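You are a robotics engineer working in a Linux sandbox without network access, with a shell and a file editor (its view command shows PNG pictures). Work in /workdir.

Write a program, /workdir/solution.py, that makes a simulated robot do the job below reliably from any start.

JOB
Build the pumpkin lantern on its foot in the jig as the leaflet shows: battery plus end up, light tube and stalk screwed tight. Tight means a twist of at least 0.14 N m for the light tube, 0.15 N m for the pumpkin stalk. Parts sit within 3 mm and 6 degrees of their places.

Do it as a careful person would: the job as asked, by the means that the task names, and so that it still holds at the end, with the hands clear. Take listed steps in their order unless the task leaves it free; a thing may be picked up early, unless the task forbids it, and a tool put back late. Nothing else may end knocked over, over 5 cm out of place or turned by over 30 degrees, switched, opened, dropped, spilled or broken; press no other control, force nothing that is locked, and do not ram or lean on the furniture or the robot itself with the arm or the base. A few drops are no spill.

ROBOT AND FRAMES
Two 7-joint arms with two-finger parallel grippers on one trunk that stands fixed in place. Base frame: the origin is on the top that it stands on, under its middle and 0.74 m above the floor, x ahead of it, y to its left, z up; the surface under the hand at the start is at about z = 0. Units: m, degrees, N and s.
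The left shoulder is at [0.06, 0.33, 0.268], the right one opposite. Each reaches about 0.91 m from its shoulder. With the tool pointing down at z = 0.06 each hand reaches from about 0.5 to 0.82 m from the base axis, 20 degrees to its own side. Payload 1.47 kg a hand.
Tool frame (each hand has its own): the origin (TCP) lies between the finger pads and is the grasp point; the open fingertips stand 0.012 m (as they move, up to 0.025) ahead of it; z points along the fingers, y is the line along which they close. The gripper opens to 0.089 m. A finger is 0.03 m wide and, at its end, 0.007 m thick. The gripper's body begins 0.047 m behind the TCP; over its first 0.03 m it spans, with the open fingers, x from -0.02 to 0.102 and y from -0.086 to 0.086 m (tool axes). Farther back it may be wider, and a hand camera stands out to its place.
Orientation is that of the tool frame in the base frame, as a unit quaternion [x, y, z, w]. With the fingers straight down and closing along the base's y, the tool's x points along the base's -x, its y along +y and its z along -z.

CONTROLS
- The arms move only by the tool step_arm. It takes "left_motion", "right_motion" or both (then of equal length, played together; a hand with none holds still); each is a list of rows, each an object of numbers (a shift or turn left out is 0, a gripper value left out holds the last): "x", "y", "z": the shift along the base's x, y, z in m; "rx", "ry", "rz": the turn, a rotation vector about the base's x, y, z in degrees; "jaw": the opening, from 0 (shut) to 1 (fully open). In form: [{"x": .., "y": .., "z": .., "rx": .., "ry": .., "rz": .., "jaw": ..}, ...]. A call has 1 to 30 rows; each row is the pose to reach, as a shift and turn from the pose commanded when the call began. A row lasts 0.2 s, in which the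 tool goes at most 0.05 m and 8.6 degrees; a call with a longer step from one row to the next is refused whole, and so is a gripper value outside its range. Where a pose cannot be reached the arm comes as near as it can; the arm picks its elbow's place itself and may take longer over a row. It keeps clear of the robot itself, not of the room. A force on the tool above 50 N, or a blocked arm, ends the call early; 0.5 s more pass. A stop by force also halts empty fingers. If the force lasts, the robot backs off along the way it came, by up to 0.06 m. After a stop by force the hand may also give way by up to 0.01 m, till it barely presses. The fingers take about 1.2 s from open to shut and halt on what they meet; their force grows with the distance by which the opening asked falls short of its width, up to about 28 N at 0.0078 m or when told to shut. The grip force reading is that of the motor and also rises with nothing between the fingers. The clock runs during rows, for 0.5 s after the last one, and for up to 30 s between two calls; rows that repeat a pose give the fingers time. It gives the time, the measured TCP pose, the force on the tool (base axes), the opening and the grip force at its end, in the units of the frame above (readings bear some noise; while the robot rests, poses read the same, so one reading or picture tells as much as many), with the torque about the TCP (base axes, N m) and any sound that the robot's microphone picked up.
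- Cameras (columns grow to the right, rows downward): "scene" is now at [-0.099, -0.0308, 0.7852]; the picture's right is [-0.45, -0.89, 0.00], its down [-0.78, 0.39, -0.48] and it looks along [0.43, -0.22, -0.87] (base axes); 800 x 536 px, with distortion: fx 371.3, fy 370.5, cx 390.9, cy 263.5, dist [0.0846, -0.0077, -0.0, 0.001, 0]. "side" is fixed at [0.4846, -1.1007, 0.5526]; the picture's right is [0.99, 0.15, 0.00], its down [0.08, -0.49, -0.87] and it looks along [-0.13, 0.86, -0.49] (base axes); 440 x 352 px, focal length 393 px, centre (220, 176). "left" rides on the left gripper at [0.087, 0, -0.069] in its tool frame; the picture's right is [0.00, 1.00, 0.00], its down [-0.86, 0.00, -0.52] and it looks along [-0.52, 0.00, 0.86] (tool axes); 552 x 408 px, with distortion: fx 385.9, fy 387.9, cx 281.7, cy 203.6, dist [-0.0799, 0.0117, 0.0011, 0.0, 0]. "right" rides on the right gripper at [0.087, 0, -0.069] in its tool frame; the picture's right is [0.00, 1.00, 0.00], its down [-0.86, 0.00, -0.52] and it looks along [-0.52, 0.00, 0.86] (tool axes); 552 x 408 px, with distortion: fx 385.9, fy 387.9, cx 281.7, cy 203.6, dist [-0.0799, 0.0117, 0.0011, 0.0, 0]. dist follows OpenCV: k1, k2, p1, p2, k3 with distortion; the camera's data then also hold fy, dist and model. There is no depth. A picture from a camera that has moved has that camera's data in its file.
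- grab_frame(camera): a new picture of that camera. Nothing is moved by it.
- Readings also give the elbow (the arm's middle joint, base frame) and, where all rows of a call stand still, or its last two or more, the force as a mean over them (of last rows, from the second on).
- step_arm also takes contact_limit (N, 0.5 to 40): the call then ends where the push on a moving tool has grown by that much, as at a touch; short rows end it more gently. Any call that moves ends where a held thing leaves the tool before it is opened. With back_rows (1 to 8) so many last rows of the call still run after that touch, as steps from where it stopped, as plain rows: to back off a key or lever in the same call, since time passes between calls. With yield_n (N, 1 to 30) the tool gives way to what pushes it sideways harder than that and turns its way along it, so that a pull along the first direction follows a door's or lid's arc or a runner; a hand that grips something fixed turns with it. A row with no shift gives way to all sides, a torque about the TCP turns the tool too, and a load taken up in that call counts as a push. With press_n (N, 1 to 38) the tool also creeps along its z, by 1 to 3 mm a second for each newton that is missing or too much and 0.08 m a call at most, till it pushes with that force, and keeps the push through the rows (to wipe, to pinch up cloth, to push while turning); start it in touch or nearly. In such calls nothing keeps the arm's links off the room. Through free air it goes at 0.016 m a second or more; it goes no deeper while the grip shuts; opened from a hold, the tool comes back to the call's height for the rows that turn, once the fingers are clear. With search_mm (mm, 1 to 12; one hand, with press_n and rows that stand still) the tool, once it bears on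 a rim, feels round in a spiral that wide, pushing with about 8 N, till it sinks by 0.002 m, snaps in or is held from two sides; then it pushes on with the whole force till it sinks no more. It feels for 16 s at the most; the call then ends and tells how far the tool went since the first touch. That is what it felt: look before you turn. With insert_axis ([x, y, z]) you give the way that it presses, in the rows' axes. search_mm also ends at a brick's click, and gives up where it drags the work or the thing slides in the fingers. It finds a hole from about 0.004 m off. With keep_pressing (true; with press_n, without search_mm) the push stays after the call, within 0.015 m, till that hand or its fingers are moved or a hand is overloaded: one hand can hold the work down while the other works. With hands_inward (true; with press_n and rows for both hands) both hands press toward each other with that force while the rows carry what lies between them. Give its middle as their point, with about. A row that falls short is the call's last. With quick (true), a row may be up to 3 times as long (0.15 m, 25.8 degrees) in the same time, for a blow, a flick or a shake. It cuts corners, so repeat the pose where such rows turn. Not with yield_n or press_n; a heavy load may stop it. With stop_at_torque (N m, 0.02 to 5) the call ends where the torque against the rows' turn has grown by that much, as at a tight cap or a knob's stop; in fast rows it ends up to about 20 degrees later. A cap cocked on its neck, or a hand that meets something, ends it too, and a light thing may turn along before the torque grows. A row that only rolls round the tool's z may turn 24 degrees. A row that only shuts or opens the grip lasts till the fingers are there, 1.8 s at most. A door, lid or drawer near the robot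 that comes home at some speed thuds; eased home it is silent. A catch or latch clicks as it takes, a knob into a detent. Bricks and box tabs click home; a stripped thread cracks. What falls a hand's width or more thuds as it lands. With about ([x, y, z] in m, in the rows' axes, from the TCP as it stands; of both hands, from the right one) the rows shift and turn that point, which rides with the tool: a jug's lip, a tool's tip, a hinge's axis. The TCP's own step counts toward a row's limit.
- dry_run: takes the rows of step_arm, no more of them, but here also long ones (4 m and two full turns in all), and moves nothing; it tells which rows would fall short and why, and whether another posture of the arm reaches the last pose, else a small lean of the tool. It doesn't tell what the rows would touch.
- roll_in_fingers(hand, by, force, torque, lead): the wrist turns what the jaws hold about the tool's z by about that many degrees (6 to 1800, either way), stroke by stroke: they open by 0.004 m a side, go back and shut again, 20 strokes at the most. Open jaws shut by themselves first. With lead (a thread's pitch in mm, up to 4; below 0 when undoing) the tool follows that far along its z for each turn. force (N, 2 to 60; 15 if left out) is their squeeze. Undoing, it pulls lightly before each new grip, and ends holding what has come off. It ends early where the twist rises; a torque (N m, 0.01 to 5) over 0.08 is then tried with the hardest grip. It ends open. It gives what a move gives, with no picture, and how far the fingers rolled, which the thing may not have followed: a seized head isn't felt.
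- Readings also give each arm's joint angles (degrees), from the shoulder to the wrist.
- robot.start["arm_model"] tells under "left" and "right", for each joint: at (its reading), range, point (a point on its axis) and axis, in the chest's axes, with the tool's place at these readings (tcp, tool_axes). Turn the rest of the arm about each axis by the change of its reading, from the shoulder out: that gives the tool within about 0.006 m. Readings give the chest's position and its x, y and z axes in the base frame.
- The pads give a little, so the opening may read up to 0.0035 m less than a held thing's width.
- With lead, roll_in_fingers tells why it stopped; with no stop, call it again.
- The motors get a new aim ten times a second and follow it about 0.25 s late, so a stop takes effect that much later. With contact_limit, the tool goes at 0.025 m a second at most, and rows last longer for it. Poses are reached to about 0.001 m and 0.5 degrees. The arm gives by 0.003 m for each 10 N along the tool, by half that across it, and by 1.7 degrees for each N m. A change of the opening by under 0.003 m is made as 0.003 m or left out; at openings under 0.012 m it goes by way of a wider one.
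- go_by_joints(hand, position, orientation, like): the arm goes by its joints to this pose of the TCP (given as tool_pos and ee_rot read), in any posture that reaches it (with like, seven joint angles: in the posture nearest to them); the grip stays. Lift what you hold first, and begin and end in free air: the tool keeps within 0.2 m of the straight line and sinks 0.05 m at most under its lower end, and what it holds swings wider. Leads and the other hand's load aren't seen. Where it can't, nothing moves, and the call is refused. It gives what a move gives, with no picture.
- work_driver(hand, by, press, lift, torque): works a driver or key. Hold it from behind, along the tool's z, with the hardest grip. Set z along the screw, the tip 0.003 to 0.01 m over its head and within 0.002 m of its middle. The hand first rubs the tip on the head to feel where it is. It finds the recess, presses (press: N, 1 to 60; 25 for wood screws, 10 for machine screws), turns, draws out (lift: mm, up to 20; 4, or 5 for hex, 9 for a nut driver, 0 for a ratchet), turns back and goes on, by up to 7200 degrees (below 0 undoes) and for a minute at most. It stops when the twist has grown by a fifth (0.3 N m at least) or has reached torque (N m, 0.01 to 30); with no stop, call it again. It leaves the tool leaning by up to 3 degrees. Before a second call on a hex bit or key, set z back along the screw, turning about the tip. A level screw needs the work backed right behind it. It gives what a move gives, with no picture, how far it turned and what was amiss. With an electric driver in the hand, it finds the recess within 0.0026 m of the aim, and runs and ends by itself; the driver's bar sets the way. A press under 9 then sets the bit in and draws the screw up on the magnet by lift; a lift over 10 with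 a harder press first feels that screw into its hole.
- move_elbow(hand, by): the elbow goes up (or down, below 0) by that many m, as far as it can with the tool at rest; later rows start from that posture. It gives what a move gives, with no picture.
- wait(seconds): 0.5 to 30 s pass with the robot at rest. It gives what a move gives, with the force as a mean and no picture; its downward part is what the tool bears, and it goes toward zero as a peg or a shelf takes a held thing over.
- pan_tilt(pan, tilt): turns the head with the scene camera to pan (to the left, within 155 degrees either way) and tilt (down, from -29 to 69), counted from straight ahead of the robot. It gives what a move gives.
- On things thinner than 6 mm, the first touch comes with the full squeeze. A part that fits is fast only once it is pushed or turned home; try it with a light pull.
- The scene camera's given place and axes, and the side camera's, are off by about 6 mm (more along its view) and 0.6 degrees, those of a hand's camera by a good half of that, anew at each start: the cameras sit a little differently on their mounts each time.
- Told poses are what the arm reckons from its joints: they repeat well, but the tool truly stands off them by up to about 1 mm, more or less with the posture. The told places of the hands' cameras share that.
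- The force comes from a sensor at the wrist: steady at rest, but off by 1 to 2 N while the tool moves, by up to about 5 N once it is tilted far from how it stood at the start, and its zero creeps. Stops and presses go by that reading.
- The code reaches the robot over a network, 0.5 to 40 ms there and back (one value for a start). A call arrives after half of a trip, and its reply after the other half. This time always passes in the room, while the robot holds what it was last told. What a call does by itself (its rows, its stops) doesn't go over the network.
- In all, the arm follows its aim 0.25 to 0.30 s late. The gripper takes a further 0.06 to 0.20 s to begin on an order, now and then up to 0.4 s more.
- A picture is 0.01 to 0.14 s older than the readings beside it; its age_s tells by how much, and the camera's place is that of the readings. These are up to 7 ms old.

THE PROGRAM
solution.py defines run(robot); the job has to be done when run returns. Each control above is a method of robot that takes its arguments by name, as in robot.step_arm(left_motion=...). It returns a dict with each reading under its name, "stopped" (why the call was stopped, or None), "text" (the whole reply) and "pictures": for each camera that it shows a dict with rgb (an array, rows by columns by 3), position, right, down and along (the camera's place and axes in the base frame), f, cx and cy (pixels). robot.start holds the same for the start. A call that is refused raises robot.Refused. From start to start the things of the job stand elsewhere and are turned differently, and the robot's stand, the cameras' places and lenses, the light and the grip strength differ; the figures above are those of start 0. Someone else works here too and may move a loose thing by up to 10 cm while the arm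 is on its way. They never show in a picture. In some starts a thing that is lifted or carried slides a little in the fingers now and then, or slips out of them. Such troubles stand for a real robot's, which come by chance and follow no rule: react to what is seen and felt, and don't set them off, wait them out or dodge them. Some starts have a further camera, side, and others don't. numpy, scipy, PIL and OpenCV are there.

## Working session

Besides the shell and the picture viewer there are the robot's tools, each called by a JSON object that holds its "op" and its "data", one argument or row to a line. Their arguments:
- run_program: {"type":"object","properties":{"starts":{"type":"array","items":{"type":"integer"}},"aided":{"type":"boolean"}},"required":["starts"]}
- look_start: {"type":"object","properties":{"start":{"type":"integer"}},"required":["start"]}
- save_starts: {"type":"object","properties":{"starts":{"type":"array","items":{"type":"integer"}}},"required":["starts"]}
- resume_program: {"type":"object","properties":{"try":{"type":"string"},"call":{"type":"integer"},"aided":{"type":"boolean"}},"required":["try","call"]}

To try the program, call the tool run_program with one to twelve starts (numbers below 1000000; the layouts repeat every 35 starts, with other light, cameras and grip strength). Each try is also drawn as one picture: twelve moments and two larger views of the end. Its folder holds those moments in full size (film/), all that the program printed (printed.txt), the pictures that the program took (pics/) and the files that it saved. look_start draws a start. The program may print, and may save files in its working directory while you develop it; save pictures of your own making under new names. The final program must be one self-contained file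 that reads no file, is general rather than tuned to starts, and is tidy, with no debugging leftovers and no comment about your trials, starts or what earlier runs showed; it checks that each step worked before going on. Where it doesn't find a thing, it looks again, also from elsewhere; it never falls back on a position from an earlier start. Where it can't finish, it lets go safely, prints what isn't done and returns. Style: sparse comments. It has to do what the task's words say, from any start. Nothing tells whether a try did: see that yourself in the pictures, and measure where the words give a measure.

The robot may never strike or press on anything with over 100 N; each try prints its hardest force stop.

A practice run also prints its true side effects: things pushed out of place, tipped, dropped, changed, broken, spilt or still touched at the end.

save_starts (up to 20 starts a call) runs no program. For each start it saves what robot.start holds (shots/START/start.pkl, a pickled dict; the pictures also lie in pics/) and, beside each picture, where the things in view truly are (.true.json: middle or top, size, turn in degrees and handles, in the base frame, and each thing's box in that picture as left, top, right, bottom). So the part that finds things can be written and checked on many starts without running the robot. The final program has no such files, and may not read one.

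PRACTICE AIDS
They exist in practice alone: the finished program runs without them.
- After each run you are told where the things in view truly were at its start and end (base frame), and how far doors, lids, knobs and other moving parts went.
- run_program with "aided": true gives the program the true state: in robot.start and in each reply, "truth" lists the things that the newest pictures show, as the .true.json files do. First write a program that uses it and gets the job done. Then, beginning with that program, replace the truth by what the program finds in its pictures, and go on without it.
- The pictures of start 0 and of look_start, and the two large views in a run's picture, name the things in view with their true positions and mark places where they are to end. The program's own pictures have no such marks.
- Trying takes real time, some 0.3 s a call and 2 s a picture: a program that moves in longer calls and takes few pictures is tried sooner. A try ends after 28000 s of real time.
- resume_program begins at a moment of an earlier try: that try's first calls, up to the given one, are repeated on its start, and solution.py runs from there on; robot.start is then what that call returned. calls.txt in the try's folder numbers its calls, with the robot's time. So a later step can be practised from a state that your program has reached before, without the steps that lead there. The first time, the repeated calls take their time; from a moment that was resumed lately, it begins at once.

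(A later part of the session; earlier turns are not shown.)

```bash
cd /workdir; cut -c1-220 runs/061_start719/log.txt | grep -v "forces\|tighten" | head -40
```

```text
[0] === add ['stalk'] 0
[851] pick stalk right q0.81 d0.3 a0.0 tilt45 w0.023 False [-0.02 -0.26  0.02] [ 7.93 15.  ] | err [-1.1   1.26  0.01] tilt 180/180
[856] grip right 0.0265 27.5
[872] held stalk right ['r'] q0.92 s0.97 [-2.36 -0.12  1.52] [-0.09 -0.43 -0.3 ] | err [ 0.97  0.89 -0.9 ] tilt 94/94
[890] pick stalk right q0.68 d2.3 a0.5 tilt4 w0.023 False [ 0.34 -0.5   0.01] [ 1.05 15.  ] | err [ 0.99  1.02 -1.58] tilt 94/92
[897] grip right 0.0248 28.1
[904] held stalk right ['r'] q0.68 s0.93 [-0.3   0.39 -0.94] [0.83 1.36 1.88] | err [ 0.27 -0.33 -1.61] tilt 26/25
[922] pick stalk right q0.80 d0.5 a0.0 tilt0 w0.023 True [ 0.37 -0.48  0.01] [13.77 15.  ] | err [ 0.82 -0.21  0.  ] tilt 0/0
[927] grip right 0.0232 27.7
[935] leaf q0.75 s1.00 yaw 25.4 [-0.73  0.35 -1.12] {'crown': 106.0, ' leaf': -21.0, ' tube': 76.0, 'stalk': -161.0, ' foot': -44.0} -47.0
[940] held stalk right ['r'] q0.54 s0.87 [-1.36 -0.78  0.56] [ 0.12 -1.02  5.75] | err [ 0.12  1.53 -0.07] tilt 1/0
[947] held stalk right ['r', 'l'] q0.73 s0.55 [-1.27 -0.92  0.3 ] [-0.01 -0.09  6.51] | err [0.31 2.47 0.2 ] tilt 0/0
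[952] down right [ 0.63 -0.1   6.63] F [-0.6  0.1  0.6] M [-0.05 -0.06 -0.01] 0.0228 True []
[953] rest right [ 0.63 -0.1   6.73] F [-0.7  0.1  0.4] M [-0.06 -0.07 -0.01] 0.0228 False []
[1016] roll right [  0.52  -0.81 180.73] F [-0.3  0.1  0.1] M [-0.03 -0.04 -0.01] 0.0347 False ['fingers rolled: 1020.0', 'strokes: 7']
[1077] roll right [  0.9    0.62 177.53] F [-0.5  0.  -0.3] M [ 0.01 -0.08 -0.02] 0.0347 False ['fingers rolled: 900.0', 'strokes: 6']
[1112] stopped roll_in_fingers the twist at the wrist rose to the torque asked for
[1112] roll right [  0.99  -0.02 176.83] F [-0.7 -0.2 -0.1] M [ 0.03 -0.11 -0.01] 0.0347 True ['fingers rolled: 240.0', 'strokes: 4']
[1129] proud -0.4284683407283496 True
[1131] === add [] 0
[1134] leaf q0.87 s0.51 yaw 18.6 [-0.33  1.26 -1.1 ] {'crown': 102.0, ' leaf': -29.0, ' tube': 74.0, 'stalk': -60.0, ' foot': -47.0} -46.7
[1141] grip right 0.032 27.7
[1143] turned right [ 30.91   0.24 151.33] F [1. 0. 0.] M [ 0.   -0.06  0.07] 0.032 False []
[1149] leaf q0.97 s0.51 yaw 0.3 [-0.04  1.46 -1.16] {'crown': 100.0, ' leaf': -47.0, ' tube': 74.0, 'stalk': -78.0, ' foot': -47.0} -46.7
[1152] yaws [(' leaf', -47.0), (' tube', 74.0), (' foot', -47.0)] -46.7
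[1152] review [('leaf', 0.88), ('lobe', 1.0), ('battery', 1.0), ('lobe', 1.0), ('lobe', 0.96), ('lobe', 0.86), ('lobe', 0.91), ('crown', 0.97), ('lobe', 0.98)]
[1154] TROUBLE run None | 
```

```bash
cd /workdir/dev; cat build.py; python3 build.py final; cd ..; wc solution.py; grep -n "log(\|LOG\|NOW\|yaws\|\.say\|truth\|snapshot\|versus\|DBG\|open(\|pickle\|trace\|bare(" solution.py; sed -n 1,30p solution.py; echo ----; grep -n "#" solution.py | grep -v "# ------" | cut -c1-170; python3 - <<'E'
import ast,re,collections
src=open('/workdir/solution.py').read(); t=ast.parse(src)
words=collections.Counter(re.findall(r'[A-Za-z_]\w*',src))
for n in ast.walk(t):
    if isinstance(n,(ast.FunctionDef,ast.ClassDef)) and words[n.name]<2: print('unused def',n.name)
for n in t.body:
    if isinstance(n,ast.Assign):
        for x in ast.walk(n.targets[0]):
            if isinstance(x,ast.Name) and words[x.id]<2: print('unused const',x.id)
    if isinstance(n,(ast.Import,ast.ImportFrom)):
        for a in n.names:
            if words[a.asname or a.name]<2: print('unused import',a.name)
for f in ast.walk(t):
    if isinstance(f,ast.FunctionDef):
        st={x.id for x in ast.walk(f) if isinstance(x,ast.Name) and isinstance(x.ctx,ast.Store)}
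        ld={x.id for x in ast.walk(f) if isinstance(x,ast.Name) and isinstance(x.ctx,ast.Load)}
        for v in st-ld-{'_'}: print('unused local',f.name,v)
        for a in f.args.args:
            if a.arg not in ld and a.arg!='self': print('unused arg',f.name,a.arg)
print(max(map(len,src.split('\n'))), sum(len(l)>130 for l in src.split('\n')))
E
```

```text
"""build.py [final]: concatenates the parts into ../solution.py"""
import sys,re
final='final' in sys.argv
out=''
for i,f in enumerate('a_geom b_arm c_fit d_see e_parts f_rig g_scene h_hands i_job'.split()):
    s=open(f'/workdir/dev/{f}.py').read()
    out+=s if i==0 else s.split('#<<<\n',1)[1]
if final:
    out=''.join(l for l in out.splitlines(True) if 'DBG' not in l)
    out=re.sub(r'\n\n\n+(    (def|@))',r'\n\n\1',out)
else:
    out+='\n\n'+open('/workdir/dev/dbg_tail.py').read()
    for a in sys.argv[1:]: out+='\n'+open(a).read()
compile(out,'solution.py','exec')
open('/workdir/solution.py','w').write(out)
print(len(out.splitlines()),'lines')
2440 lines
  2440  16109 128817 solution.py
636:    bright = np.log(cv2.GaussianBlur((pic.rgb / pic.tone).min(2).astype(np.float32), (0, 0), 1.2) + 0.05)
714:    bright, found = np.log(cv2.GaussianBlur(image, (0, 0), 1) + 0.03), []
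1466:                    self.doubts.append((kind, spot[0], abs(np.log(area))))
1500:                chosen = self.go(hand, goals[best], -6 * np.log(gain[best])) if best and not found() else None
"""Builds the pumpkin lantern: battery, light tube, six lobes, crown, leaf, stalk."""
import copy

import cv2
import numpy as np
from scipy.interpolate import CubicSpline
from scipy.spatial import cKDTree
from scipy.spatial.transform import Rotation

HANDS = ("left", "right")
OTHER = {"left": "right", "right": "left"}
EX, EY, EZ = np.eye(3)
FAR = 9.0


# ---------------------------------------------------------------- geometry

def unit(v):
    v = np.asarray(v, float)
    return v / np.maximum(np.linalg.norm(v, axis=-1, keepdims=True), 1e-12)


def turn(axis, degrees):
    return Rotation.from_rotvec(unit(axis) * np.radians(degrees)).as_matrix()


def rotvec(R):
    return Rotation.from_matrix(R).as_rotvec()


----
135:# Spheres round the links: link, centre from the shoulder with the arm straight up, radius.
610:# Edges of a fully open finger as its own camera sees them, in the tool frame.
1257:        # The wall behind it runs square to the foot, and nearly so to the leaflet.
1675:        # Where the fingertips reach lower than the part, it is let go just over the top.
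2118:# The height of each part's origin over the foot's underside where it meets a rim, and where it sits.
2121:# Pitch and length of each thread in mm, and the twist to tighten it with in N m.
2123:# The last twist in N m, how often it is to be felt, and the step in degrees by which it is reached.
2125:# The stalk takes the leaf along, so the leaf is put on this many degrees ahead and set straight at the end.
2155:        # Slots beside a loose lobe are filled last, to leave room for gripping it.
unused def run
unused local claim mask
142 24
```

{"op": "run_program", "data": {
  "starts": [3000,3001,3002,3003,3004,3005,3006,3007]
}}

```text
start 3000: the program ran to its end; ended at 1085 s after 575 calls; force stops 0; side effects: none; picture: runs/062_start3000/film.png
truly, at the start (base frame, m): battery middle [0.491, 0.247, 0.025], turned -113.0 degrees; pumpkin lobe middle [0.26, 0.271, 0.019], turned 21.0 degrees; pumpkin lobe middle [0.461, 0.448, 0.019], turned 116.0 degrees; pumpkin lobe middle [0.67, 0.237, 0.019], turned 47.0 degrees; pumpkin lobe middle [0.528, 0.155, 0.019], turned 80.0 degrees; pumpkin lobe middle [0.179, -0.149, 0.018], turned 60.0 degrees; pumpkin lobe middle [0.33, 0.106, 0.019], turned 63.0 degrees; pumpkin crown middle [0.697, 0.394, 0.012], turned 58.0 degrees; pumpkin leaf middle [0.25, -0.234, 0.004], turned -74.0 degrees; light tube middle [0.2, -0.028, 0.016], turned -127.0 degrees; pumpkin stalk middle [0.086, -0.088, 0.016], turned -48.0 degrees; lantern leaflet middle [0.571, -0.065, 0.133], turned -134.0 degrees; lantern foot middle [0.375, 0.191, 0.016], turned -135.0 degrees
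truly, at the end (base frame, m): battery middle [0.375, 0.191, 0.029], turned -123.0 degrees; pumpkin lobe middle [0.341, 0.159, 0.06], turned -137.0 degrees; pumpkin lobe middle [0.409, 0.222, 0.06], turned 43.0 degrees; pumpkin lobe middle [0.331, 0.204, 0.06], turned 163.0 degrees; pumpkin lobe middle [0.419, 0.177, 0.06], turned -17.0 degrees; pumpkin lobe middle [0.364, 0.236, 0.06], turned 103.0 degrees; pumpkin lobe middle [0.385, 0.146, 0.06], turned -77.0 degrees; pumpkin crown middle [0.375, 0.191, 0.119], turned 90.0 degrees; pumpkin leaf middle [0.36, 0.176, 0.135], turned -137.0 degrees; light tube middle [0.375, 0.191, 0.085], turned 152.0 degrees; pumpkin stalk middle [0.375, 0.191, 0.155], turned -83.0 degrees; lantern leaflet middle [0.571, -0.065, 0.133], turned -134.0 degrees
add: no way was found to grip the lobe
The lantern is built.

start 3001: the program ran to its end; ended at 971 s after 525 calls; force stops 0; side effects: none; picture: runs/062_start3001/film.png
truly, at the start (base frame, m): battery middle [0.472, 0.585, 0.025], turned -33.0 degrees; pumpkin lobe middle [0.138, 0.139, 0.019], turned -3.0 degrees; pumpkin lobe middle [0.441, 0.204, 0.019], turned 179.0 degrees; pumpkin lobe middle [0.319, 0.319, 0.019], turned 93.0 degrees; pumpkin lobe middle [0.466, -0.168, 0.019], turned -94.0 degrees; pumpkin lobe middle [0.213, -0.107, 0.019], turned 145.0 degrees; pumpkin lobe middle [0.489, 0.054, 0.019], turned 34.0 degrees; pumpkin crown middle [0.479, 0.491, 0.012], turned 110.0 degrees; pumpkin leaf middle [0.146, 0.019, 0.004], turned 118.0 degrees; light tube middle [0.495, -0.05, 0.016], turned -116.0 degrees; pumpkin stalk middle [0.37, -0.083, 0.016], turned 162.0 degrees; lantern leaflet middle [0.619, 0.2, 0.133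], turned -90.0 degrees; lantern foot middle [0.33, 0.2, 0.016], turned -90.0 degrees
truly, at the end (base frame, m): battery middle [0.33, 0.2, 0.029], turned -47.0 degrees; pumpkin lobe middle [0.369, 0.175, 0.06], turned -32.0 degrees; pumpkin lobe middle [0.329, 0.154, 0.06], turned -92.0 degrees; pumpkin lobe middle [0.29, 0.178, 0.06], turned -152.0 degrees; pumpkin lobe middle [0.291, 0.224, 0.06], turned 149.0 degrees; pumpkin lobe middle [0.332, 0.246, 0.06], turned 88.0 degrees; pumpkin lobe middle [0.371, 0.222, 0.06], turned 28.0 degrees; pumpkin crown middle [0.331, 0.2, 0.119], turned 66.0 degrees; pumpkin leaf middle [0.33, 0.179, 0.135], turned -91.0 degrees; light tube middle [0.33, 0.2, 0.085], turned 178.0 degrees; pumpkin stalk middle [0.33, 0.2, 0.155], turned 96.0 degrees; lantern foot middle [0.33, 0.2, 0.016], turned -92.0 degrees; lantern leaflet middle [0.619, 0.2, 0.133], turned -90.0 degrees
The lantern is built.

start 3002: the program ran to its end; ended at 971 s after 510 calls; force stops 0; side effects: none; picture: runs/062_start3002/film.png
truly, at the start (base frame, m): battery middle [0.341, 0.402, 0.025], turned 97.0 degrees; pumpkin lobe middle [0.656, 0.338, 0.019], turned -173.0 degrees; pumpkin lobe middle [0.701, 0.401, 0.019], turned -129.0 degrees; pumpkin lobe middle [0.273, 0.356, 0.019], turned 145.0 degrees; pumpkin lobe middle [0.072, 0.142, 0.019], turned 48.0 degrees; pumpkin lobe middle [0.164, 0.192, 0.019], turned -72.0 degrees; pumpkin lobe middle [0.433, 0.062, 0.019], turned -55.0 degrees; pumpkin crown middle [0.608, 0.539, 0.012], turned -19.0 degrees; pumpkin leaf middle [0.21, -0.075, 0.004], turned 178.0 degrees; light tube middle [0.207, 0.285, 0.016], turned -159.0 degrees; pumpkin stalk middle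 [0.321, 0.064, 0.016], turned -47.0 degrees; lantern leaflet middle [0.679, 0.048, 0.133], turned -133.0 degrees; lantern foot middle [0.375, 0.191, 0.016], turned -135.0 degrees
truly, at the end (base frame, m): battery middle [0.374, 0.191, 0.029], turned 88.0 degrees; pumpkin lobe middle [0.34, 0.16, 0.06], turned -137.0 degrees; pumpkin lobe middle [0.418, 0.177, 0.06], turned -17.0 degrees; pumpkin lobe middle [0.385, 0.146, 0.06], turned -77.0 degrees; pumpkin lobe middle [0.33, 0.205, 0.06], turned 163.0 degrees; pumpkin lobe middle [0.365, 0.236, 0.06], turned 103.0 degrees; pumpkin lobe middle [0.408, 0.222, 0.06], turned 43.0 degrees; pumpkin crown middle [0.374, 0.191, 0.119], turned -30.0 degrees; pumpkin leaf middle [0.36, 0.177, 0.135], turned -136.0 degrees; light tube middle [0.375, 0.191, 0.085], turned 102.0 degrees; pumpkin stalk middle [0.375, 0.191, 0.155], turned -98.0 degrees
The lantern is built.

start 3003: the program ran to its end; ended at 986 s after 502 calls; force stops 0; side effects: none; picture: runs/062_start3003/film.png
truly, at the start (base frame, m): battery middle [0.47, 0.211, 0.025], turned 3.0 degrees; pumpkin lobe middle [0.325, 0.441, 0.019], turned -112.0 degrees; pumpkin lobe middle [0.616, 0.399, 0.019], turned -65.0 degrees; pumpkin lobe middle [0.476, 0.595, 0.019], turned -48.0 degrees; pumpkin lobe middle [0.35, 0.076, 0.019], turned -101.0 degrees; pumpkin lobe middle [0.148, 0.071, 0.019], turned -86.0 degrees; pumpkin lobe middle [0.303, 0.125, 0.019], turned 73.0 degrees; pumpkin crown middle [0.744, 0.326, 0.012], turned 18.0 degrees; pumpkin leaf middle [0.326, 0.297, 0.004], turned 146.0 degrees; light tube middle [0.214, -0.02, 0.016], turned 31.0 degrees; pumpkin stalk middle [0.109, -0.041, 0.016],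 turned -124.0 degrees; lantern leaflet middle [0.618, -0.017, 0.133], turned -137.0 degrees; lantern foot middle [0.375, 0.191, 0.016], turned -135.0 degrees
truly, at the end (base frame, m): battery middle [0.374, 0.191, 0.029], turned -3.0 degrees; pumpkin lobe middle [0.385, 0.146, 0.06], turned -77.0 degrees; pumpkin lobe middle [0.419, 0.177, 0.06], turned -17.0 degrees; pumpkin lobe middle [0.341, 0.16, 0.06], turned -137.0 degrees; pumpkin lobe middle [0.364, 0.236, 0.06], turned 103.0 degrees; pumpkin lobe middle [0.331, 0.204, 0.06], turned 164.0 degrees; pumpkin lobe middle [0.409, 0.223, 0.06], turned 43.0 degrees; pumpkin crown middle [0.375, 0.191, 0.119], turned 70.0 degrees; pumpkin leaf middle [0.361, 0.177, 0.135], turned -136.0 degrees; light tube middle [0.375, 0.191, 0.085], turned -96.0 degrees; pumpkin stalk middle [0.375, 0.191, 0.155], turned -166.0 degrees
The lantern is built.

start 3004: the program ran to its end; ended at 1018 s after 501 calls; force stops 0; side effects: none; picture: runs/062_start3004/film.png
truly, at the start (base frame, m): battery middle [0.371, 0.363, 0.025], turned 173.0 degrees; pumpkin lobe middle [0.499, 0.404, 0.019], turned -41.0 degrees; pumpkin lobe middle [0.197, 0.25, 0.019], turned 31.0 degrees; pumpkin lobe middle [0.66, 0.33, 0.019], turned 168.0 degrees; pumpkin lobe middle [0.526, 0.21, 0.019], turned -27.0 degrees; pumpkin lobe middle [0.416, 0.298, 0.019], turned 96.0 degrees; pumpkin lobe middle [0.284, 0.152, 0.019], turned -124.0 degrees; pumpkin crown middle [0.755, 0.451, 0.012], turned -87.0 degrees; pumpkin leaf middle [0.144, -0.038, 0.004], turned -131.0 degrees; light tube middle [0.353, 0.029, 0.016], turned -121.0 degrees; pumpkin stalk middle [0.407, -0.175, 0.016], turned -9.0 degrees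; lantern leaflet middle [0.632, 0.007, 0.133], turned -126.0 degrees; lantern foot middle [0.375, 0.191, 0.016], turned -135.0 degrees
truly, at the end (base frame, m): battery middle [0.375, 0.191, 0.029], turned 143.0 degrees; pumpkin lobe middle [0.364, 0.236, 0.06], turned 103.0 degrees; pumpkin lobe middle [0.409, 0.223, 0.06], turned 43.0 degrees; pumpkin lobe middle [0.331, 0.204, 0.06], turned 164.0 degrees; pumpkin lobe middle [0.42, 0.177, 0.06], turned -17.0 degrees; pumpkin lobe middle [0.385, 0.146, 0.06], turned -77.0 degrees; pumpkin lobe middle [0.341, 0.159, 0.06], turned -137.0 degrees; pumpkin crown middle [0.376, 0.191, 0.119], turned -29.0 degrees; pumpkin leaf middle [0.361, 0.176, 0.135], turned -136.0 degrees; light tube middle [0.375, 0.191, 0.085], turned 74.0 degrees; pumpkin stalk middle [0.375, 0.191, 0.155], turned 30.0 degrees
The lantern is built.

start 3005: the program ran to its end; ended at 1051 s after 571 calls; force stops 0; side effects: none; picture: runs/062_start3005/film.png
truly, at the start (base frame, m): battery middle [0.502, 0.093, 0.025], turned -118.0 degrees; pumpkin lobe middle [0.448, -0.068, 0.019], turned 154.0 degrees; pumpkin lobe middle [0.452, 0.176, 0.019], turned 10.0 degrees; pumpkin lobe middle [0.256, -0.172, 0.019], turned -66.0 degrees; pumpkin lobe middle [0.199, -0.374, 0.019], turned 125.0 degrees; pumpkin lobe middle [0.494, -0.273, 0.019], turned -111.0 degrees; pumpkin lobe middle [0.424, -0.188, 0.019], turned 0.0 degrees; pumpkin crown middle [0.62, 0.155, 0.012], turned 176.0 degrees; pumpkin leaf middle [0.445, -0.375, 0.004], turned -39.0 degrees; light tube middle [0.171, -0.162, 0.016], turned 148.0 degrees; pumpkin stalk middle [0.358, -0.346, 0.016], turned -101.0 degrees; lantern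 leaflet middle [0.623, -0.167, 0.133], turned -91.0 degrees; lantern foot middle [0.33, -0.1, 0.016], turned -90.0 degrees
truly, at the end (base frame, m): battery middle [0.329, -0.1, 0.03], turned -172.0 degrees; pumpkin lobe middle [0.331, -0.054, 0.061], turned 88.0 degrees; pumpkin lobe middle [0.328, -0.146, 0.061], turned -92.0 degrees; pumpkin lobe middle [0.369, -0.125, 0.061], turned -32.0 degrees; pumpkin lobe middle [0.291, -0.076, 0.061], turned 148.0 degrees; pumpkin lobe middle [0.289, -0.122, 0.06], turned -152.0 degrees; pumpkin lobe middle [0.371, -0.078, 0.061], turned 28.0 degrees; pumpkin crown middle [0.33, -0.1, 0.119], turned 172.0 degrees; pumpkin leaf middle [0.329, -0.121, 0.135], turned -90.0 degrees; light tube middle [0.329, -0.1, 0.085], turned 85.0 degrees; pumpkin stalk middle [0.329, -0.1, 0.155], turned -175.0 degrees
add: the right hand closed to 0 mm, not 32 mm
The lantern is built.

start 3006: the program ran to its end; ended at 969 s after 506 calls; force stops 0; side effects: none; picture: runs/062_start3006/film.png
truly, at the start (base frame, m): battery middle [0.221, 0.162, 0.025], turned 172.0 degrees; pumpkin lobe middle [0.211, -0.098, 0.019], turned -145.0 degrees; pumpkin lobe middle [0.488, -0.156, 0.019], turned -104.0 degrees; pumpkin lobe middle [0.174, -0.005, 0.019], turned 169.0 degrees; pumpkin lobe middle [0.298, -0.192, 0.019], turned 134.0 degrees; pumpkin lobe middle [0.467, -0.077, 0.019], turned -160.0 degrees; pumpkin lobe middle [0.244, -0.4, 0.019], turned 133.0 degrees; pumpkin crown middle [0.456, 0.284, 0.012], turned 44.0 degrees; pumpkin leaf middle [0.367, -0.388, 0.004], turned 114.0 degrees; light tube middle [0.152, -0.153, 0.016], turned -177.0 degrees; pumpkin stalk middle [0.538, -0.38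, 0.016], turned 63.0 degrees; lantern foot middle [0.33, -0.1, 0.016], turned -90.0 degrees; lantern leaflet middle [0.636, -0.115, 0.133], turned -91.0 degrees
truly, at the end (base frame, m): battery middle [0.33, -0.1, 0.029], turned 151.0 degrees; pumpkin lobe middle [0.289, -0.122, 0.06], turned -152.0 degrees; pumpkin lobe middle [0.371, -0.078, 0.06], turned 28.0 degrees; pumpkin lobe middle [0.291, -0.076, 0.06], turned 148.0 degrees; pumpkin lobe middle [0.332, -0.054, 0.06], turned 88.0 degrees; pumpkin lobe middle [0.329, -0.146, 0.06], turned -92.0 degrees; pumpkin lobe middle [0.369, -0.125, 0.06], turned -32.0 degrees; pumpkin crown middle [0.33, -0.1, 0.119], turned 17.0 degrees; pumpkin leaf middle [0.33, -0.12, 0.135], turned -92.0 degrees; light tube middle [0.33, -0.1, 0.085], turned -9.0 degrees; pumpkin stalk middle [0.33, -0.1, 0.155], turned 32.0 degrees; lantern foot middle [0.33, -0.1, 0.016], turned -92.0 degrees; lantern leaflet middle [0.636, -0.115, 0.133], turned -91.0 degrees
The lantern is built.

start 3007: the program ran to its end; ended at 1087 s after 588 calls; force stops 0; side effects: none; picture: runs/062_start3007/film.png
truly, at the start (base frame, m): battery middle [0.05, -0.09, 0.025], turned 94.0 degrees; pumpkin lobe middle [0.237, -0.163, 0.019], turned -46.0 degrees; pumpkin lobe middle [0.142, 0.153, 0.019], turned -39.0 degrees; pumpkin lobe middle [0.547, -0.202, 0.019], turned -130.0 degrees; pumpkin lobe middle [0.178, -0.275, 0.019], turned -51.0 degrees; pumpkin lobe middle [0.399, -0.414, 0.019], turned 178.0 degrees; pumpkin lobe middle [0.615, -0.218, 0.019], turned -31.0 degrees; pumpkin crown middle [0.352, 0.194, 0.012], turned -88.0 degrees; pumpkin leaf middle [0.543, -0.401, 0.004], turned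 60.0 degrees; light tube middle [0.452, -0.514, 0.016], turned -32.0 degrees; pumpkin stalk middle [0.382, -0.304, 0.016], turned -76.0 degrees; lantern leaflet middle [0.605, 0.003, 0.133], turned -47.0 degrees; lantern foot middle [0.375, -0.191, 0.016], turned -45.0 degrees
truly, at the end (base frame, m): battery middle [0.375, -0.191, 0.029], turned 94.0 degrees; pumpkin lobe middle [0.362, -0.235, 0.06], turned -107.0 degrees; pumpkin lobe middle [0.407, -0.225, 0.06], turned -47.0 degrees; pumpkin lobe middle [0.42, -0.18, 0.06], turned 14.0 degrees; pumpkin lobe middle [0.343, -0.158, 0.06], turned 133.0 degrees; pumpkin lobe middle [0.388, -0.147, 0.06], turned 74.0 degrees; pumpkin lobe middle [0.33, -0.201, 0.06], turned -167.0 degrees; pumpkin crown middle [0.375, -0.191, 0.119], turned -125.0 degrees; pumpkin leaf middle [0.389, -0.205, 0.135], turned -47.0 degrees; light tube middle [0.375, -0.191, 0.085], turned 73.0 degrees; pumpkin stalk middle [0.375, -0.191, 0.155], turned -111.0 degrees; lantern leaflet middle [0.605, 0.003, 0.133], turned -47.0 degrees
The lantern is built.
```

View /workdir/runs/062_start3005/film.png

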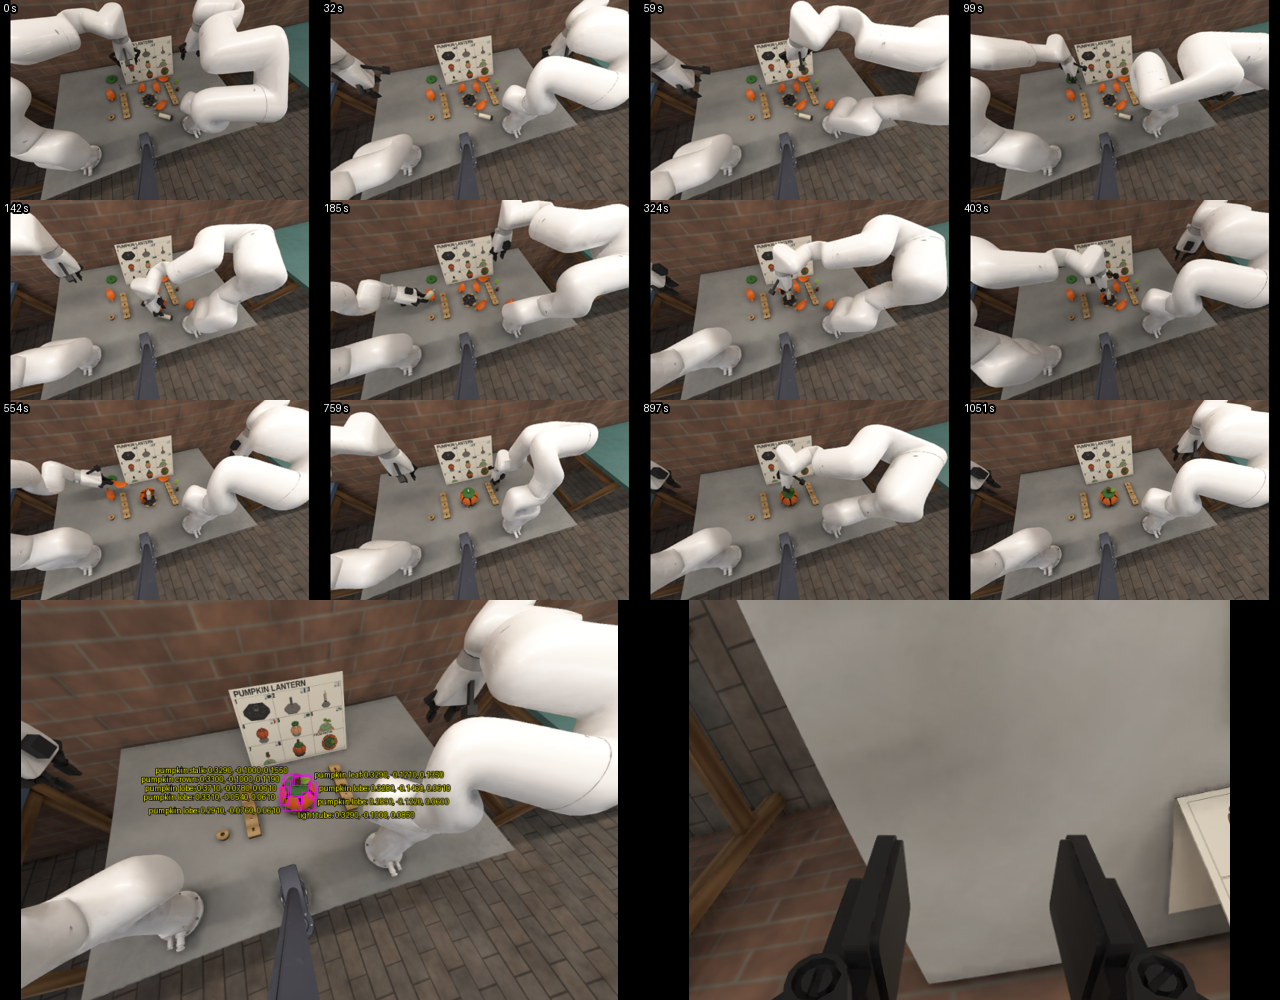

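```bash
cd /workdir; cp solution.py dev/final_v1.txt; cat runs/062_start3005/printed.txt; ls runs/062_start3005 runs/062_start3005/film
```

```text
add: the right hand closed to 0 mm, not 32 mm
The lantern is built.
runs/062_start3005:
calls.txt
film
film.png
pics
printed.txt
solution.py

runs/062_start3005/film:
00_0s.png
01_32s.png
02_59s.png
03_99s.png
04_142s.png
05_185s.png
06_324s.png
07_403s.png
08_554s.png
09_759s.png
10_897s.png
11_1051s.png
```

{"op": "run_program", "data": {
  "starts": [3008,3009,3010,3011,3012,3013,3014,3015]
}}

```text
start 3008: the program ran to its end; ended at 1169 s after 671 calls; force stops 0; side effects: none; picture: runs/063_start3008/film.png
truly, at the start (base frame, m): battery middle [0.409, 0.14, 0.025], turned -12.0 degrees; pumpkin lobe middle [0.415, 0.464, 0.019], turned -60.0 degrees; pumpkin lobe middle [0.432, 0.573, 0.019], turned -88.0 degrees; pumpkin lobe middle [0.187, 0.135, 0.019], turned 14.0 degrees; pumpkin lobe middle [0.272, 0.079, 0.019], turned -92.0 degrees; pumpkin lobe middle [0.377, 0.261, 0.019], turned -12.0 degrees; pumpkin lobe middle [0.282, 0.348, 0.019], turned 136.0 degrees; pumpkin crown middle [0.622, 0.44, 0.012], turned 132.0 degrees; pumpkin leaf middle [0.196, -0.11, 0.004], turned 114.0 degrees; light tube middle [0.05, -0.143, 0.016], turned 102.0 degrees; pumpkin stalk middle [0.125, 0.004, 0.016], turned 50.0 degrees; lantern leaflet middle [0.57, 0.035, 0.133], turned -138.0 degrees; lantern foot middle [0.304, 0.191, 0.016], turned -135.0 degrees
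truly, at the end (base frame, m): battery middle [0.304, 0.191, 0.029], turned 10.0 degrees; pumpkin lobe middle [0.294, 0.236, 0.06], turned 103.0 degrees; pumpkin lobe middle [0.26, 0.204, 0.06], turned 163.0 degrees; pumpkin lobe middle [0.338, 0.222, 0.06], turned 43.0 degrees; pumpkin lobe middle [0.27, 0.159, 0.06], turned -137.0 degrees; pumpkin lobe middle [0.348, 0.178, 0.06], turned -17.0 degrees; pumpkin lobe middle [0.315, 0.146, 0.06], turned -77.0 degrees; pumpkin crown middle [0.304, 0.191, 0.119], turned 30.0 degrees; pumpkin leaf middle [0.29, 0.176, 0.135], turned -137.0 degrees; light tube middle [0.304, 0.191, 0.085], turned -171.0 degrees; pumpkin stalk middle [0.304, 0.191, 0.155], turned 24.0 degrees; lantern foot middle [0.304, 0.191, 0.016], turned -137.0 degrees; lantern leaflet middle [0.57, 0.035, 0.133], turned -138.0 degrees
add: the lobe slipped out of the left hand
add: the lobe does not go into its place
add: the lobe does not go into its place
add: the lobe does not go into its place
add: the lobe has slid in the right hand
The lantern is built.

start 3009: the program ran to its end; ended at 1062 s after 577 calls; force stops 0; side effects: none; picture: runs/063_start3009/film.png
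truly, at the start (base frame, m): battery middle [0.054, 0.073, 0.025], turned 58.0 degrees; pumpkin lobe middle [-0.033, 0.141, 0.019], turned 81.0 degrees; pumpkin lobe middle [0.35, -0.005, 0.019], turned -3.0 degrees; pumpkin lobe middle [0.253, -0.003, 0.019], turned 133.0 degrees; pumpkin lobe middle [0.247, -0.344, 0.019], turned 90.0 degrees; pumpkin lobe middle [0.44, -0.352, 0.019], turned -77.0 degrees; pumpkin lobe middle [0.401, -0.186, 0.019], turned 151.0 degrees; pumpkin crown middle [0.031, -0.175, 0.012], turned -90.0 degrees; pumpkin leaf middle [0.718, -0.151, 0.004], turned 23.0 degrees; light tube middle [0.578, -0.437, 0.016], turned -138.0 degrees; pumpkin stalk middle [0.519, -0.272, 0.016], turned 93.0 degrees; lantern leaflet middle [0.517, 0.086, 0.133], turned -45.0 degrees; lantern foot middle [0.304, -0.12, 0.016], turned -45.0 degrees
truly, at the end (base frame, m): battery middle [0.304, -0.12, 0.029], turned -37.0 degrees; pumpkin lobe middle [0.291, -0.164, 0.06], turned -107.0 degrees; pumpkin lobe middle [0.272, -0.087, 0.06], turned 133.0 degrees; pumpkin lobe middle [0.259, -0.131, 0.06], turned -167.0 degrees; pumpkin lobe middle [0.349, -0.11, 0.06], turned 13.0 degrees; pumpkin lobe middle [0.336, -0.154, 0.06], turned -47.0 degrees; pumpkin lobe middle [0.318, -0.076, 0.06], turned 73.0 degrees; pumpkin crown middle [0.304, -0.121, 0.119], turned -20.0 degrees; pumpkin leaf middle [0.319, -0.135, 0.135], turned -46.0 degrees; light tube middle [0.304, -0.12, 0.085], turned 166.0 degrees; pumpkin stalk middle [0.304, -0.12, 0.155], turned 44.0 degrees; lantern leaflet middle [0.517, 0.086, 0.133], turned -45.0 degrees
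add: the light tube slipped out of the right hand
The lantern is built.

start 3010: the program ran to its end; ended at 1065 s after 567 calls; force stops 0; side effects: none; picture: runs/063_start3010/film.png
truly, at the start (base frame, m): battery middle [0.228, 0.014, 0.025], turned -60.0 degrees; pumpkin lobe middle [0.181, -0.192, 0.019], turned -117.0 degrees; pumpkin lobe middle [0.262, -0.363, 0.019], turned 27.0 degrees; pumpkin lobe middle [0.389, -0.054, 0.019], turned 11.0 degrees; pumpkin lobe middle [0.422, -0.305, 0.019], turned 82.0 degrees; pumpkin lobe middle [0.486, -0.251, 0.019], turned 116.0 degrees; pumpkin lobe middle [0.548, -0.093, 0.019], turned 54.0 degrees; pumpkin crown middle [0.166, 0.066, 0.012], turned 125.0 degrees; pumpkin leaf middle [0.605, -0.524, 0.004], turned -19.0 degrees; light tube middle [0.578, -0.358, 0.016], turned -61.0 degrees; pumpkin stalk middle [0.782, -0.235, 0.016], turned -160.0 degrees; lantern leaflet middle [0.628, 0.026, 0.133], turned -49.0 degrees; lantern foot middle [0.375, -0.191, 0.016], turned -45.0 degrees
truly, at the end (base frame, m): battery middle [0.374, -0.191, 0.029], turned -97.0 degrees; pumpkin lobe middle [0.407, -0.224, 0.06], turned -46.0 degrees; pumpkin lobe middle [0.33, -0.201, 0.06], turned -167.0 degrees; pumpkin lobe middle [0.388, -0.147, 0.06], turned 74.0 degrees; pumpkin lobe middle [0.419, -0.18, 0.06], turned 14.0 degrees; pumpkin lobe middle [0.343, -0.158, 0.06], turned 133.0 degrees; pumpkin lobe middle [0.361, -0.235, 0.06], turned -107.0 degrees; pumpkin crown middle [0.374, -0.192, 0.119], turned 60.0 degrees; pumpkin leaf middle [0.389, -0.205, 0.135], turned -46.0 degrees; light tube middle [0.375, -0.191, 0.085], turned 111.0 degrees; pumpkin stalk middle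 [0.375, -0.191, 0.155], turned 142.0 degrees; lantern leaflet middle [0.628, 0.026, 0.133], turned -49.0 degrees
add: the lobe does not go into its place
add: the lobe slipped out of the right hand
The lantern is built.

start 3011: the program ran to its end; ended at 1100 s after 612 calls; force stops 0; side effects: none; picture: runs/063_start3011/film.png
truly, at the start (base frame, m): battery middle [0.41, 0.295, 0.025], turned 83.0 degrees; pumpkin lobe middle [0.22, 0.332, 0.019], turned 64.0 degrees; pumpkin lobe middle [0.508, 0.486, 0.019], turned 125.0 degrees; pumpkin lobe middle [0.767, 0.247, 0.019], turned -150.0 degrees; pumpkin lobe middle [0.257, 0.223, 0.019], turned 59.0 degrees; pumpkin lobe middle [0.295, -0.004, 0.037], turned 22.0 degrees; pumpkin lobe middle [0.424, 0.078, 0.019], turned -101.0 degrees; pumpkin crown middle [0.619, 0.386, 0.012], turned -176.0 degrees; pumpkin leaf middle [0.264, 0.102, 0.004], turned 137.0 degrees; light tube middle [0.358, 0.029, 0.016], turned -142.0 degrees; pumpkin stalk middle [0.182, -0.15, 0.016], turned -5.0 degrees; lantern leaflet middle [0.602, -0.052, 0.133], turned -134.0 degrees; lantern foot middle [0.375, 0.191, 0.016], turned -135.0 degrees
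truly, at the end (base frame, m): battery middle [0.374, 0.191, 0.029], turned 64.0 degrees; pumpkin lobe middle [0.331, 0.204, 0.06], turned 163.0 degrees; pumpkin lobe middle [0.341, 0.16, 0.06], turned -137.0 degrees; pumpkin lobe middle [0.408, 0.222, 0.06], turned 43.0 degrees; pumpkin lobe middle [0.364, 0.236, 0.06], turned 103.0 degrees; pumpkin lobe middle [0.385, 0.146, 0.06], turned -78.0 degrees; pumpkin lobe middle [0.419, 0.177, 0.06], turned -17.0 degrees; pumpkin crown middle [0.375, 0.191, 0.119], turned -178.0 degrees; pumpkin leaf middle [0.361, 0.176, 0.135], turned -136.0 degrees; light tube middle [0.375, 0.191, 0.085], turned -101.0 degrees; pumpkin stalk middle [0.375, 0.191, 0.155], turned -30.0 degrees; lantern leaflet middle [0.602, -0.052, 0.133], turned -134.0 degrees
add: the lobe slipped out of the right hand
add: the lobe slipped out of the left hand
add: the lobe slipped out of the left hand
The lantern is built.

start 3012: the program ran to its end; ended at 1062 s after 565 calls; force stops 0; side effects: none; picture: runs/063_start3012/film.png
truly, at the start (base frame, m): battery middle [0.083, -0.005, 0.025], turned -147.0 degrees; pumpkin lobe middle [0.189, 0.031, 0.019], turned 28.0 degrees; pumpkin lobe middle [0.405, 0.162, 0.019], turned 20.0 degrees; pumpkin lobe middle [0.173, -0.104, 0.019], turned 30.0 degrees; pumpkin lobe middle [0.284, -0.406, 0.019], turned -105.0 degrees; pumpkin lobe middle [0.327, -0.199, 0.019], turned -63.0 degrees; pumpkin lobe middle [0.24, -0.206, 0.019], turned -175.0 degrees; pumpkin crown middle [0.298, 0.274, 0.012], turned -93.0 degrees; pumpkin leaf middle [0.386, -0.368, 0.004], turned -136.0 degrees; light tube middle [0.177, -0.391, 0.016], turned 0.0 degrees; pumpkin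 stalk middle [0.415, -0.224, 0.016], turned 43.0 degrees; lantern leaflet middle [0.608, -0.138, 0.133], turned -92.0 degrees; lantern foot middle [0.33, -0.1, 0.016], turned -90.0 degrees
truly, at the end (base frame, m): battery middle [0.33, -0.1, 0.029], turned -126.0 degrees; pumpkin lobe middle [0.29, -0.122, 0.06], turned -152.0 degrees; pumpkin lobe middle [0.291, -0.076, 0.06], turned 148.0 degrees; pumpkin lobe middle [0.329, -0.146, 0.06], turned -92.0 degrees; pumpkin lobe middle [0.332, -0.054, 0.06], turned 88.0 degrees; pumpkin lobe middle [0.371, -0.078, 0.06], turned 28.0 degrees; pumpkin lobe middle [0.369, -0.125, 0.06], turned -32.0 degrees; pumpkin crown middle [0.33, -0.1, 0.119], turned -119.0 degrees; pumpkin leaf middle [0.33, -0.12, 0.135], turned -91.0 degrees; light tube middle [0.33, -0.1, 0.085], turned 131.0 degrees; pumpkin stalk middle [0.33, -0.1, 0.155], turned 34.0 degrees
add: the lobe does not go into its place
The lantern is built.

start 3013: the program ran to its end; ended at 973 s after 505 calls; force stops 0; side effects: none; picture: runs/063_start3013/film.png
truly, at the start (base frame, m): battery middle [0.406, -0.057, 0.025], turned 105.0 degrees; pumpkin lobe middle [0.429, -0.284, 0.019], turned -84.0 degrees; pumpkin lobe middle [0.337, -0.071, 0.019], turned -175.0 degrees; pumpkin lobe middle [0.483, -0.116, 0.019], turned -47.0 degrees; pumpkin lobe middle [0.785, -0.39, 0.019], turned 146.0 degrees; pumpkin lobe middle [0.488, -0.461, 0.019], turned -46.0 degrees; pumpkin lobe middle [0.503, -0.213, 0.019], turned -41.0 degrees; pumpkin crown middle [0.137, -0.229, 0.012], turned 132.0 degrees; pumpkin leaf middle [0.56, -0.441, 0.004], turned -42.0 degrees; light tube middle [0.34, -0.366, 0.016], turned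 -141.0 degrees; pumpkin stalk middle [0.618, -0.311, 0.016], turned -88.0 degrees; lantern leaflet middle [0.592, 0.043, 0.133], turned -46.0 degrees; lantern foot middle [0.375, -0.191, 0.016], turned -45.0 degrees
truly, at the end (base frame, m): battery middle [0.374, -0.191, 0.029], turned 98.0 degrees; pumpkin lobe middle [0.361, -0.235, 0.06], turned -107.0 degrees; pumpkin lobe middle [0.42, -0.18, 0.06], turned 13.0 degrees; pumpkin lobe middle [0.406, -0.224, 0.06], turned -47.0 degrees; pumpkin lobe middle [0.343, -0.157, 0.06], turned 133.0 degrees; pumpkin lobe middle [0.388, -0.147, 0.06], turned 73.0 degrees; pumpkin lobe middle [0.33, -0.201, 0.06], turned -167.0 degrees; pumpkin crown middle [0.374, -0.191, 0.119], turned -160.0 degrees; pumpkin leaf middle [0.389, -0.205, 0.135], turned -46.0 degrees; light tube middle [0.375, -0.191, 0.085], turned 103.0 degrees; pumpkin stalk middle [0.375, -0.191, 0.155], turned -138.0 degrees; lantern leaflet middle [0.592, 0.043, 0.133], turned -46.0 degrees
The lantern is built.

start 3014: the program ran to its end; ended at 1001 s after 529 calls; force stops 0; side effects: none; picture: runs/063_start3014/film.png
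truly, at the start (base frame, m): battery middle [0.359, 0.215, 0.025], turned 6.0 degrees; pumpkin lobe middle [0.192, 0.048, 0.019], turned -19.0 degrees; pumpkin lobe middle [0.141, 0.166, 0.019], turned 11.0 degrees; pumpkin lobe middle [0.472, -0.256, 0.019], turned -75.0 degrees; pumpkin lobe middle [0.289, -0.082, 0.019], turned -19.0 degrees; pumpkin lobe middle [0.198, -0.261, 0.019], turned 68.0 degrees; pumpkin lobe middle [0.384, -0.094, 0.019], turned -80.0 degrees; pumpkin crown middle [0.492, 0.124, 0.012], turned 125.0 degrees; pumpkin leaf middle [0.394, -0.459, 0.004], turned 25.0 degrees; light tube middle [0.398, -0.574, 0.016], turned -49.0 degrees; pumpkin stalk middle [0.22, -0.485, 0.016], turned 54.0 degrees; lantern leaflet middle [0.653, -0.193, 0.133], turned -87.0 degrees; lantern foot middle [0.33, -0.2, 0.016], turned -90.0 degrees
truly, at the end (base frame, m): battery middle [0.33, -0.2, 0.029], turned 12.0 degrees; pumpkin lobe middle [0.289, -0.222, 0.06], turned -152.0 degrees; pumpkin lobe middle [0.291, -0.175, 0.06], turned 148.0 degrees; pumpkin lobe middle [0.371, -0.178, 0.06], turned 28.0 degrees; pumpkin lobe middle [0.332, -0.154, 0.06], turned 88.0 degrees; pumpkin lobe middle [0.329, -0.246, 0.06], turned -91.0 degrees; pumpkin lobe middle [0.369, -0.224, 0.06], turned -32.0 degrees; pumpkin crown middle [0.33, -0.199, 0.119], turned 95.0 degrees; pumpkin leaf middle [0.33, -0.22, 0.135], turned -91.0 degrees; light tube middle [0.33, -0.2, 0.085], turned 148.0 degrees; pumpkin stalk middle [0.33, -0.2, 0.155], turned 37.0 degrees; lantern foot middle [0.33, -0.2, 0.016], turned -92.0 degrees
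add: the lobe has slid in the left hand
add: the crown is not where it was
The lantern is built.

start 3015: the program ran to its end; ended at 1017 s after 541 calls; force stops 0; side effects: none; picture: runs/063_start3015/film.png
truly, at the start (base frame, m): battery middle [0.375, -0.058, 0.025], turned -169.0 degrees; pumpkin lobe middle [0.204, 0.12, 0.019], turned -123.0 degrees; pumpkin lobe middle [0.215, -0.213, 0.019], turned 136.0 degrees; pumpkin lobe middle [0.27, 0.059, 0.019], turned -35.0 degrees; pumpkin lobe middle [0.727, -0.429, 0.019], turned 40.0 degrees; pumpkin lobe middle [0.443, -0.288, 0.019], turned -91.0 degrees; pumpkin lobe middle [0.322, -0.409, 0.019], turned 135.0 degrees; pumpkin crown middle [0.055, -0.116, 0.012], turned -169.0 degrees; pumpkin leaf middle [0.559, -0.152, 0.004], turned -140.0 degrees; light tube middle [0.205, -0.303, 0.016], turned 68.0 degrees; pumpkin stalk middle [0.458, -0.074, 0.016], turned 86.0 degrees; lantern leaflet middle [0.634, 0.002, 0.133], turned -42.0 degrees; lantern foot middle [0.375, -0.191, 0.016], turned -45.0 degrees
truly, at the end (base frame, m): battery middle [0.375, -0.191, 0.029], turned 167.0 degrees; pumpkin lobe middle [0.343, -0.157, 0.06], turned 133.0 degrees; pumpkin lobe middle [0.42, -0.18, 0.06], turned 14.0 degrees; pumpkin lobe middle [0.407, -0.224, 0.06], turned -47.0 degrees; pumpkin lobe middle [0.361, -0.235, 0.06], turned -107.0 degrees; pumpkin lobe middle [0.388, -0.147, 0.06], turned 74.0 degrees; pumpkin lobe middle [0.329, -0.201, 0.06], turned -167.0 degrees; pumpkin crown middle [0.374, -0.191, 0.119], turned -117.0 degrees; pumpkin leaf middle [0.39, -0.205, 0.135], turned -45.0 degrees; light tube middle [0.375, -0.191, 0.085], turned 60.0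 degrees; pumpkin stalk middle [0.375, -0.191, 0.155], turned 42.0 degrees; lantern leaflet middle [0.634, 0.002, 0.133], turned -42.0 degrees
The lantern is built.
```

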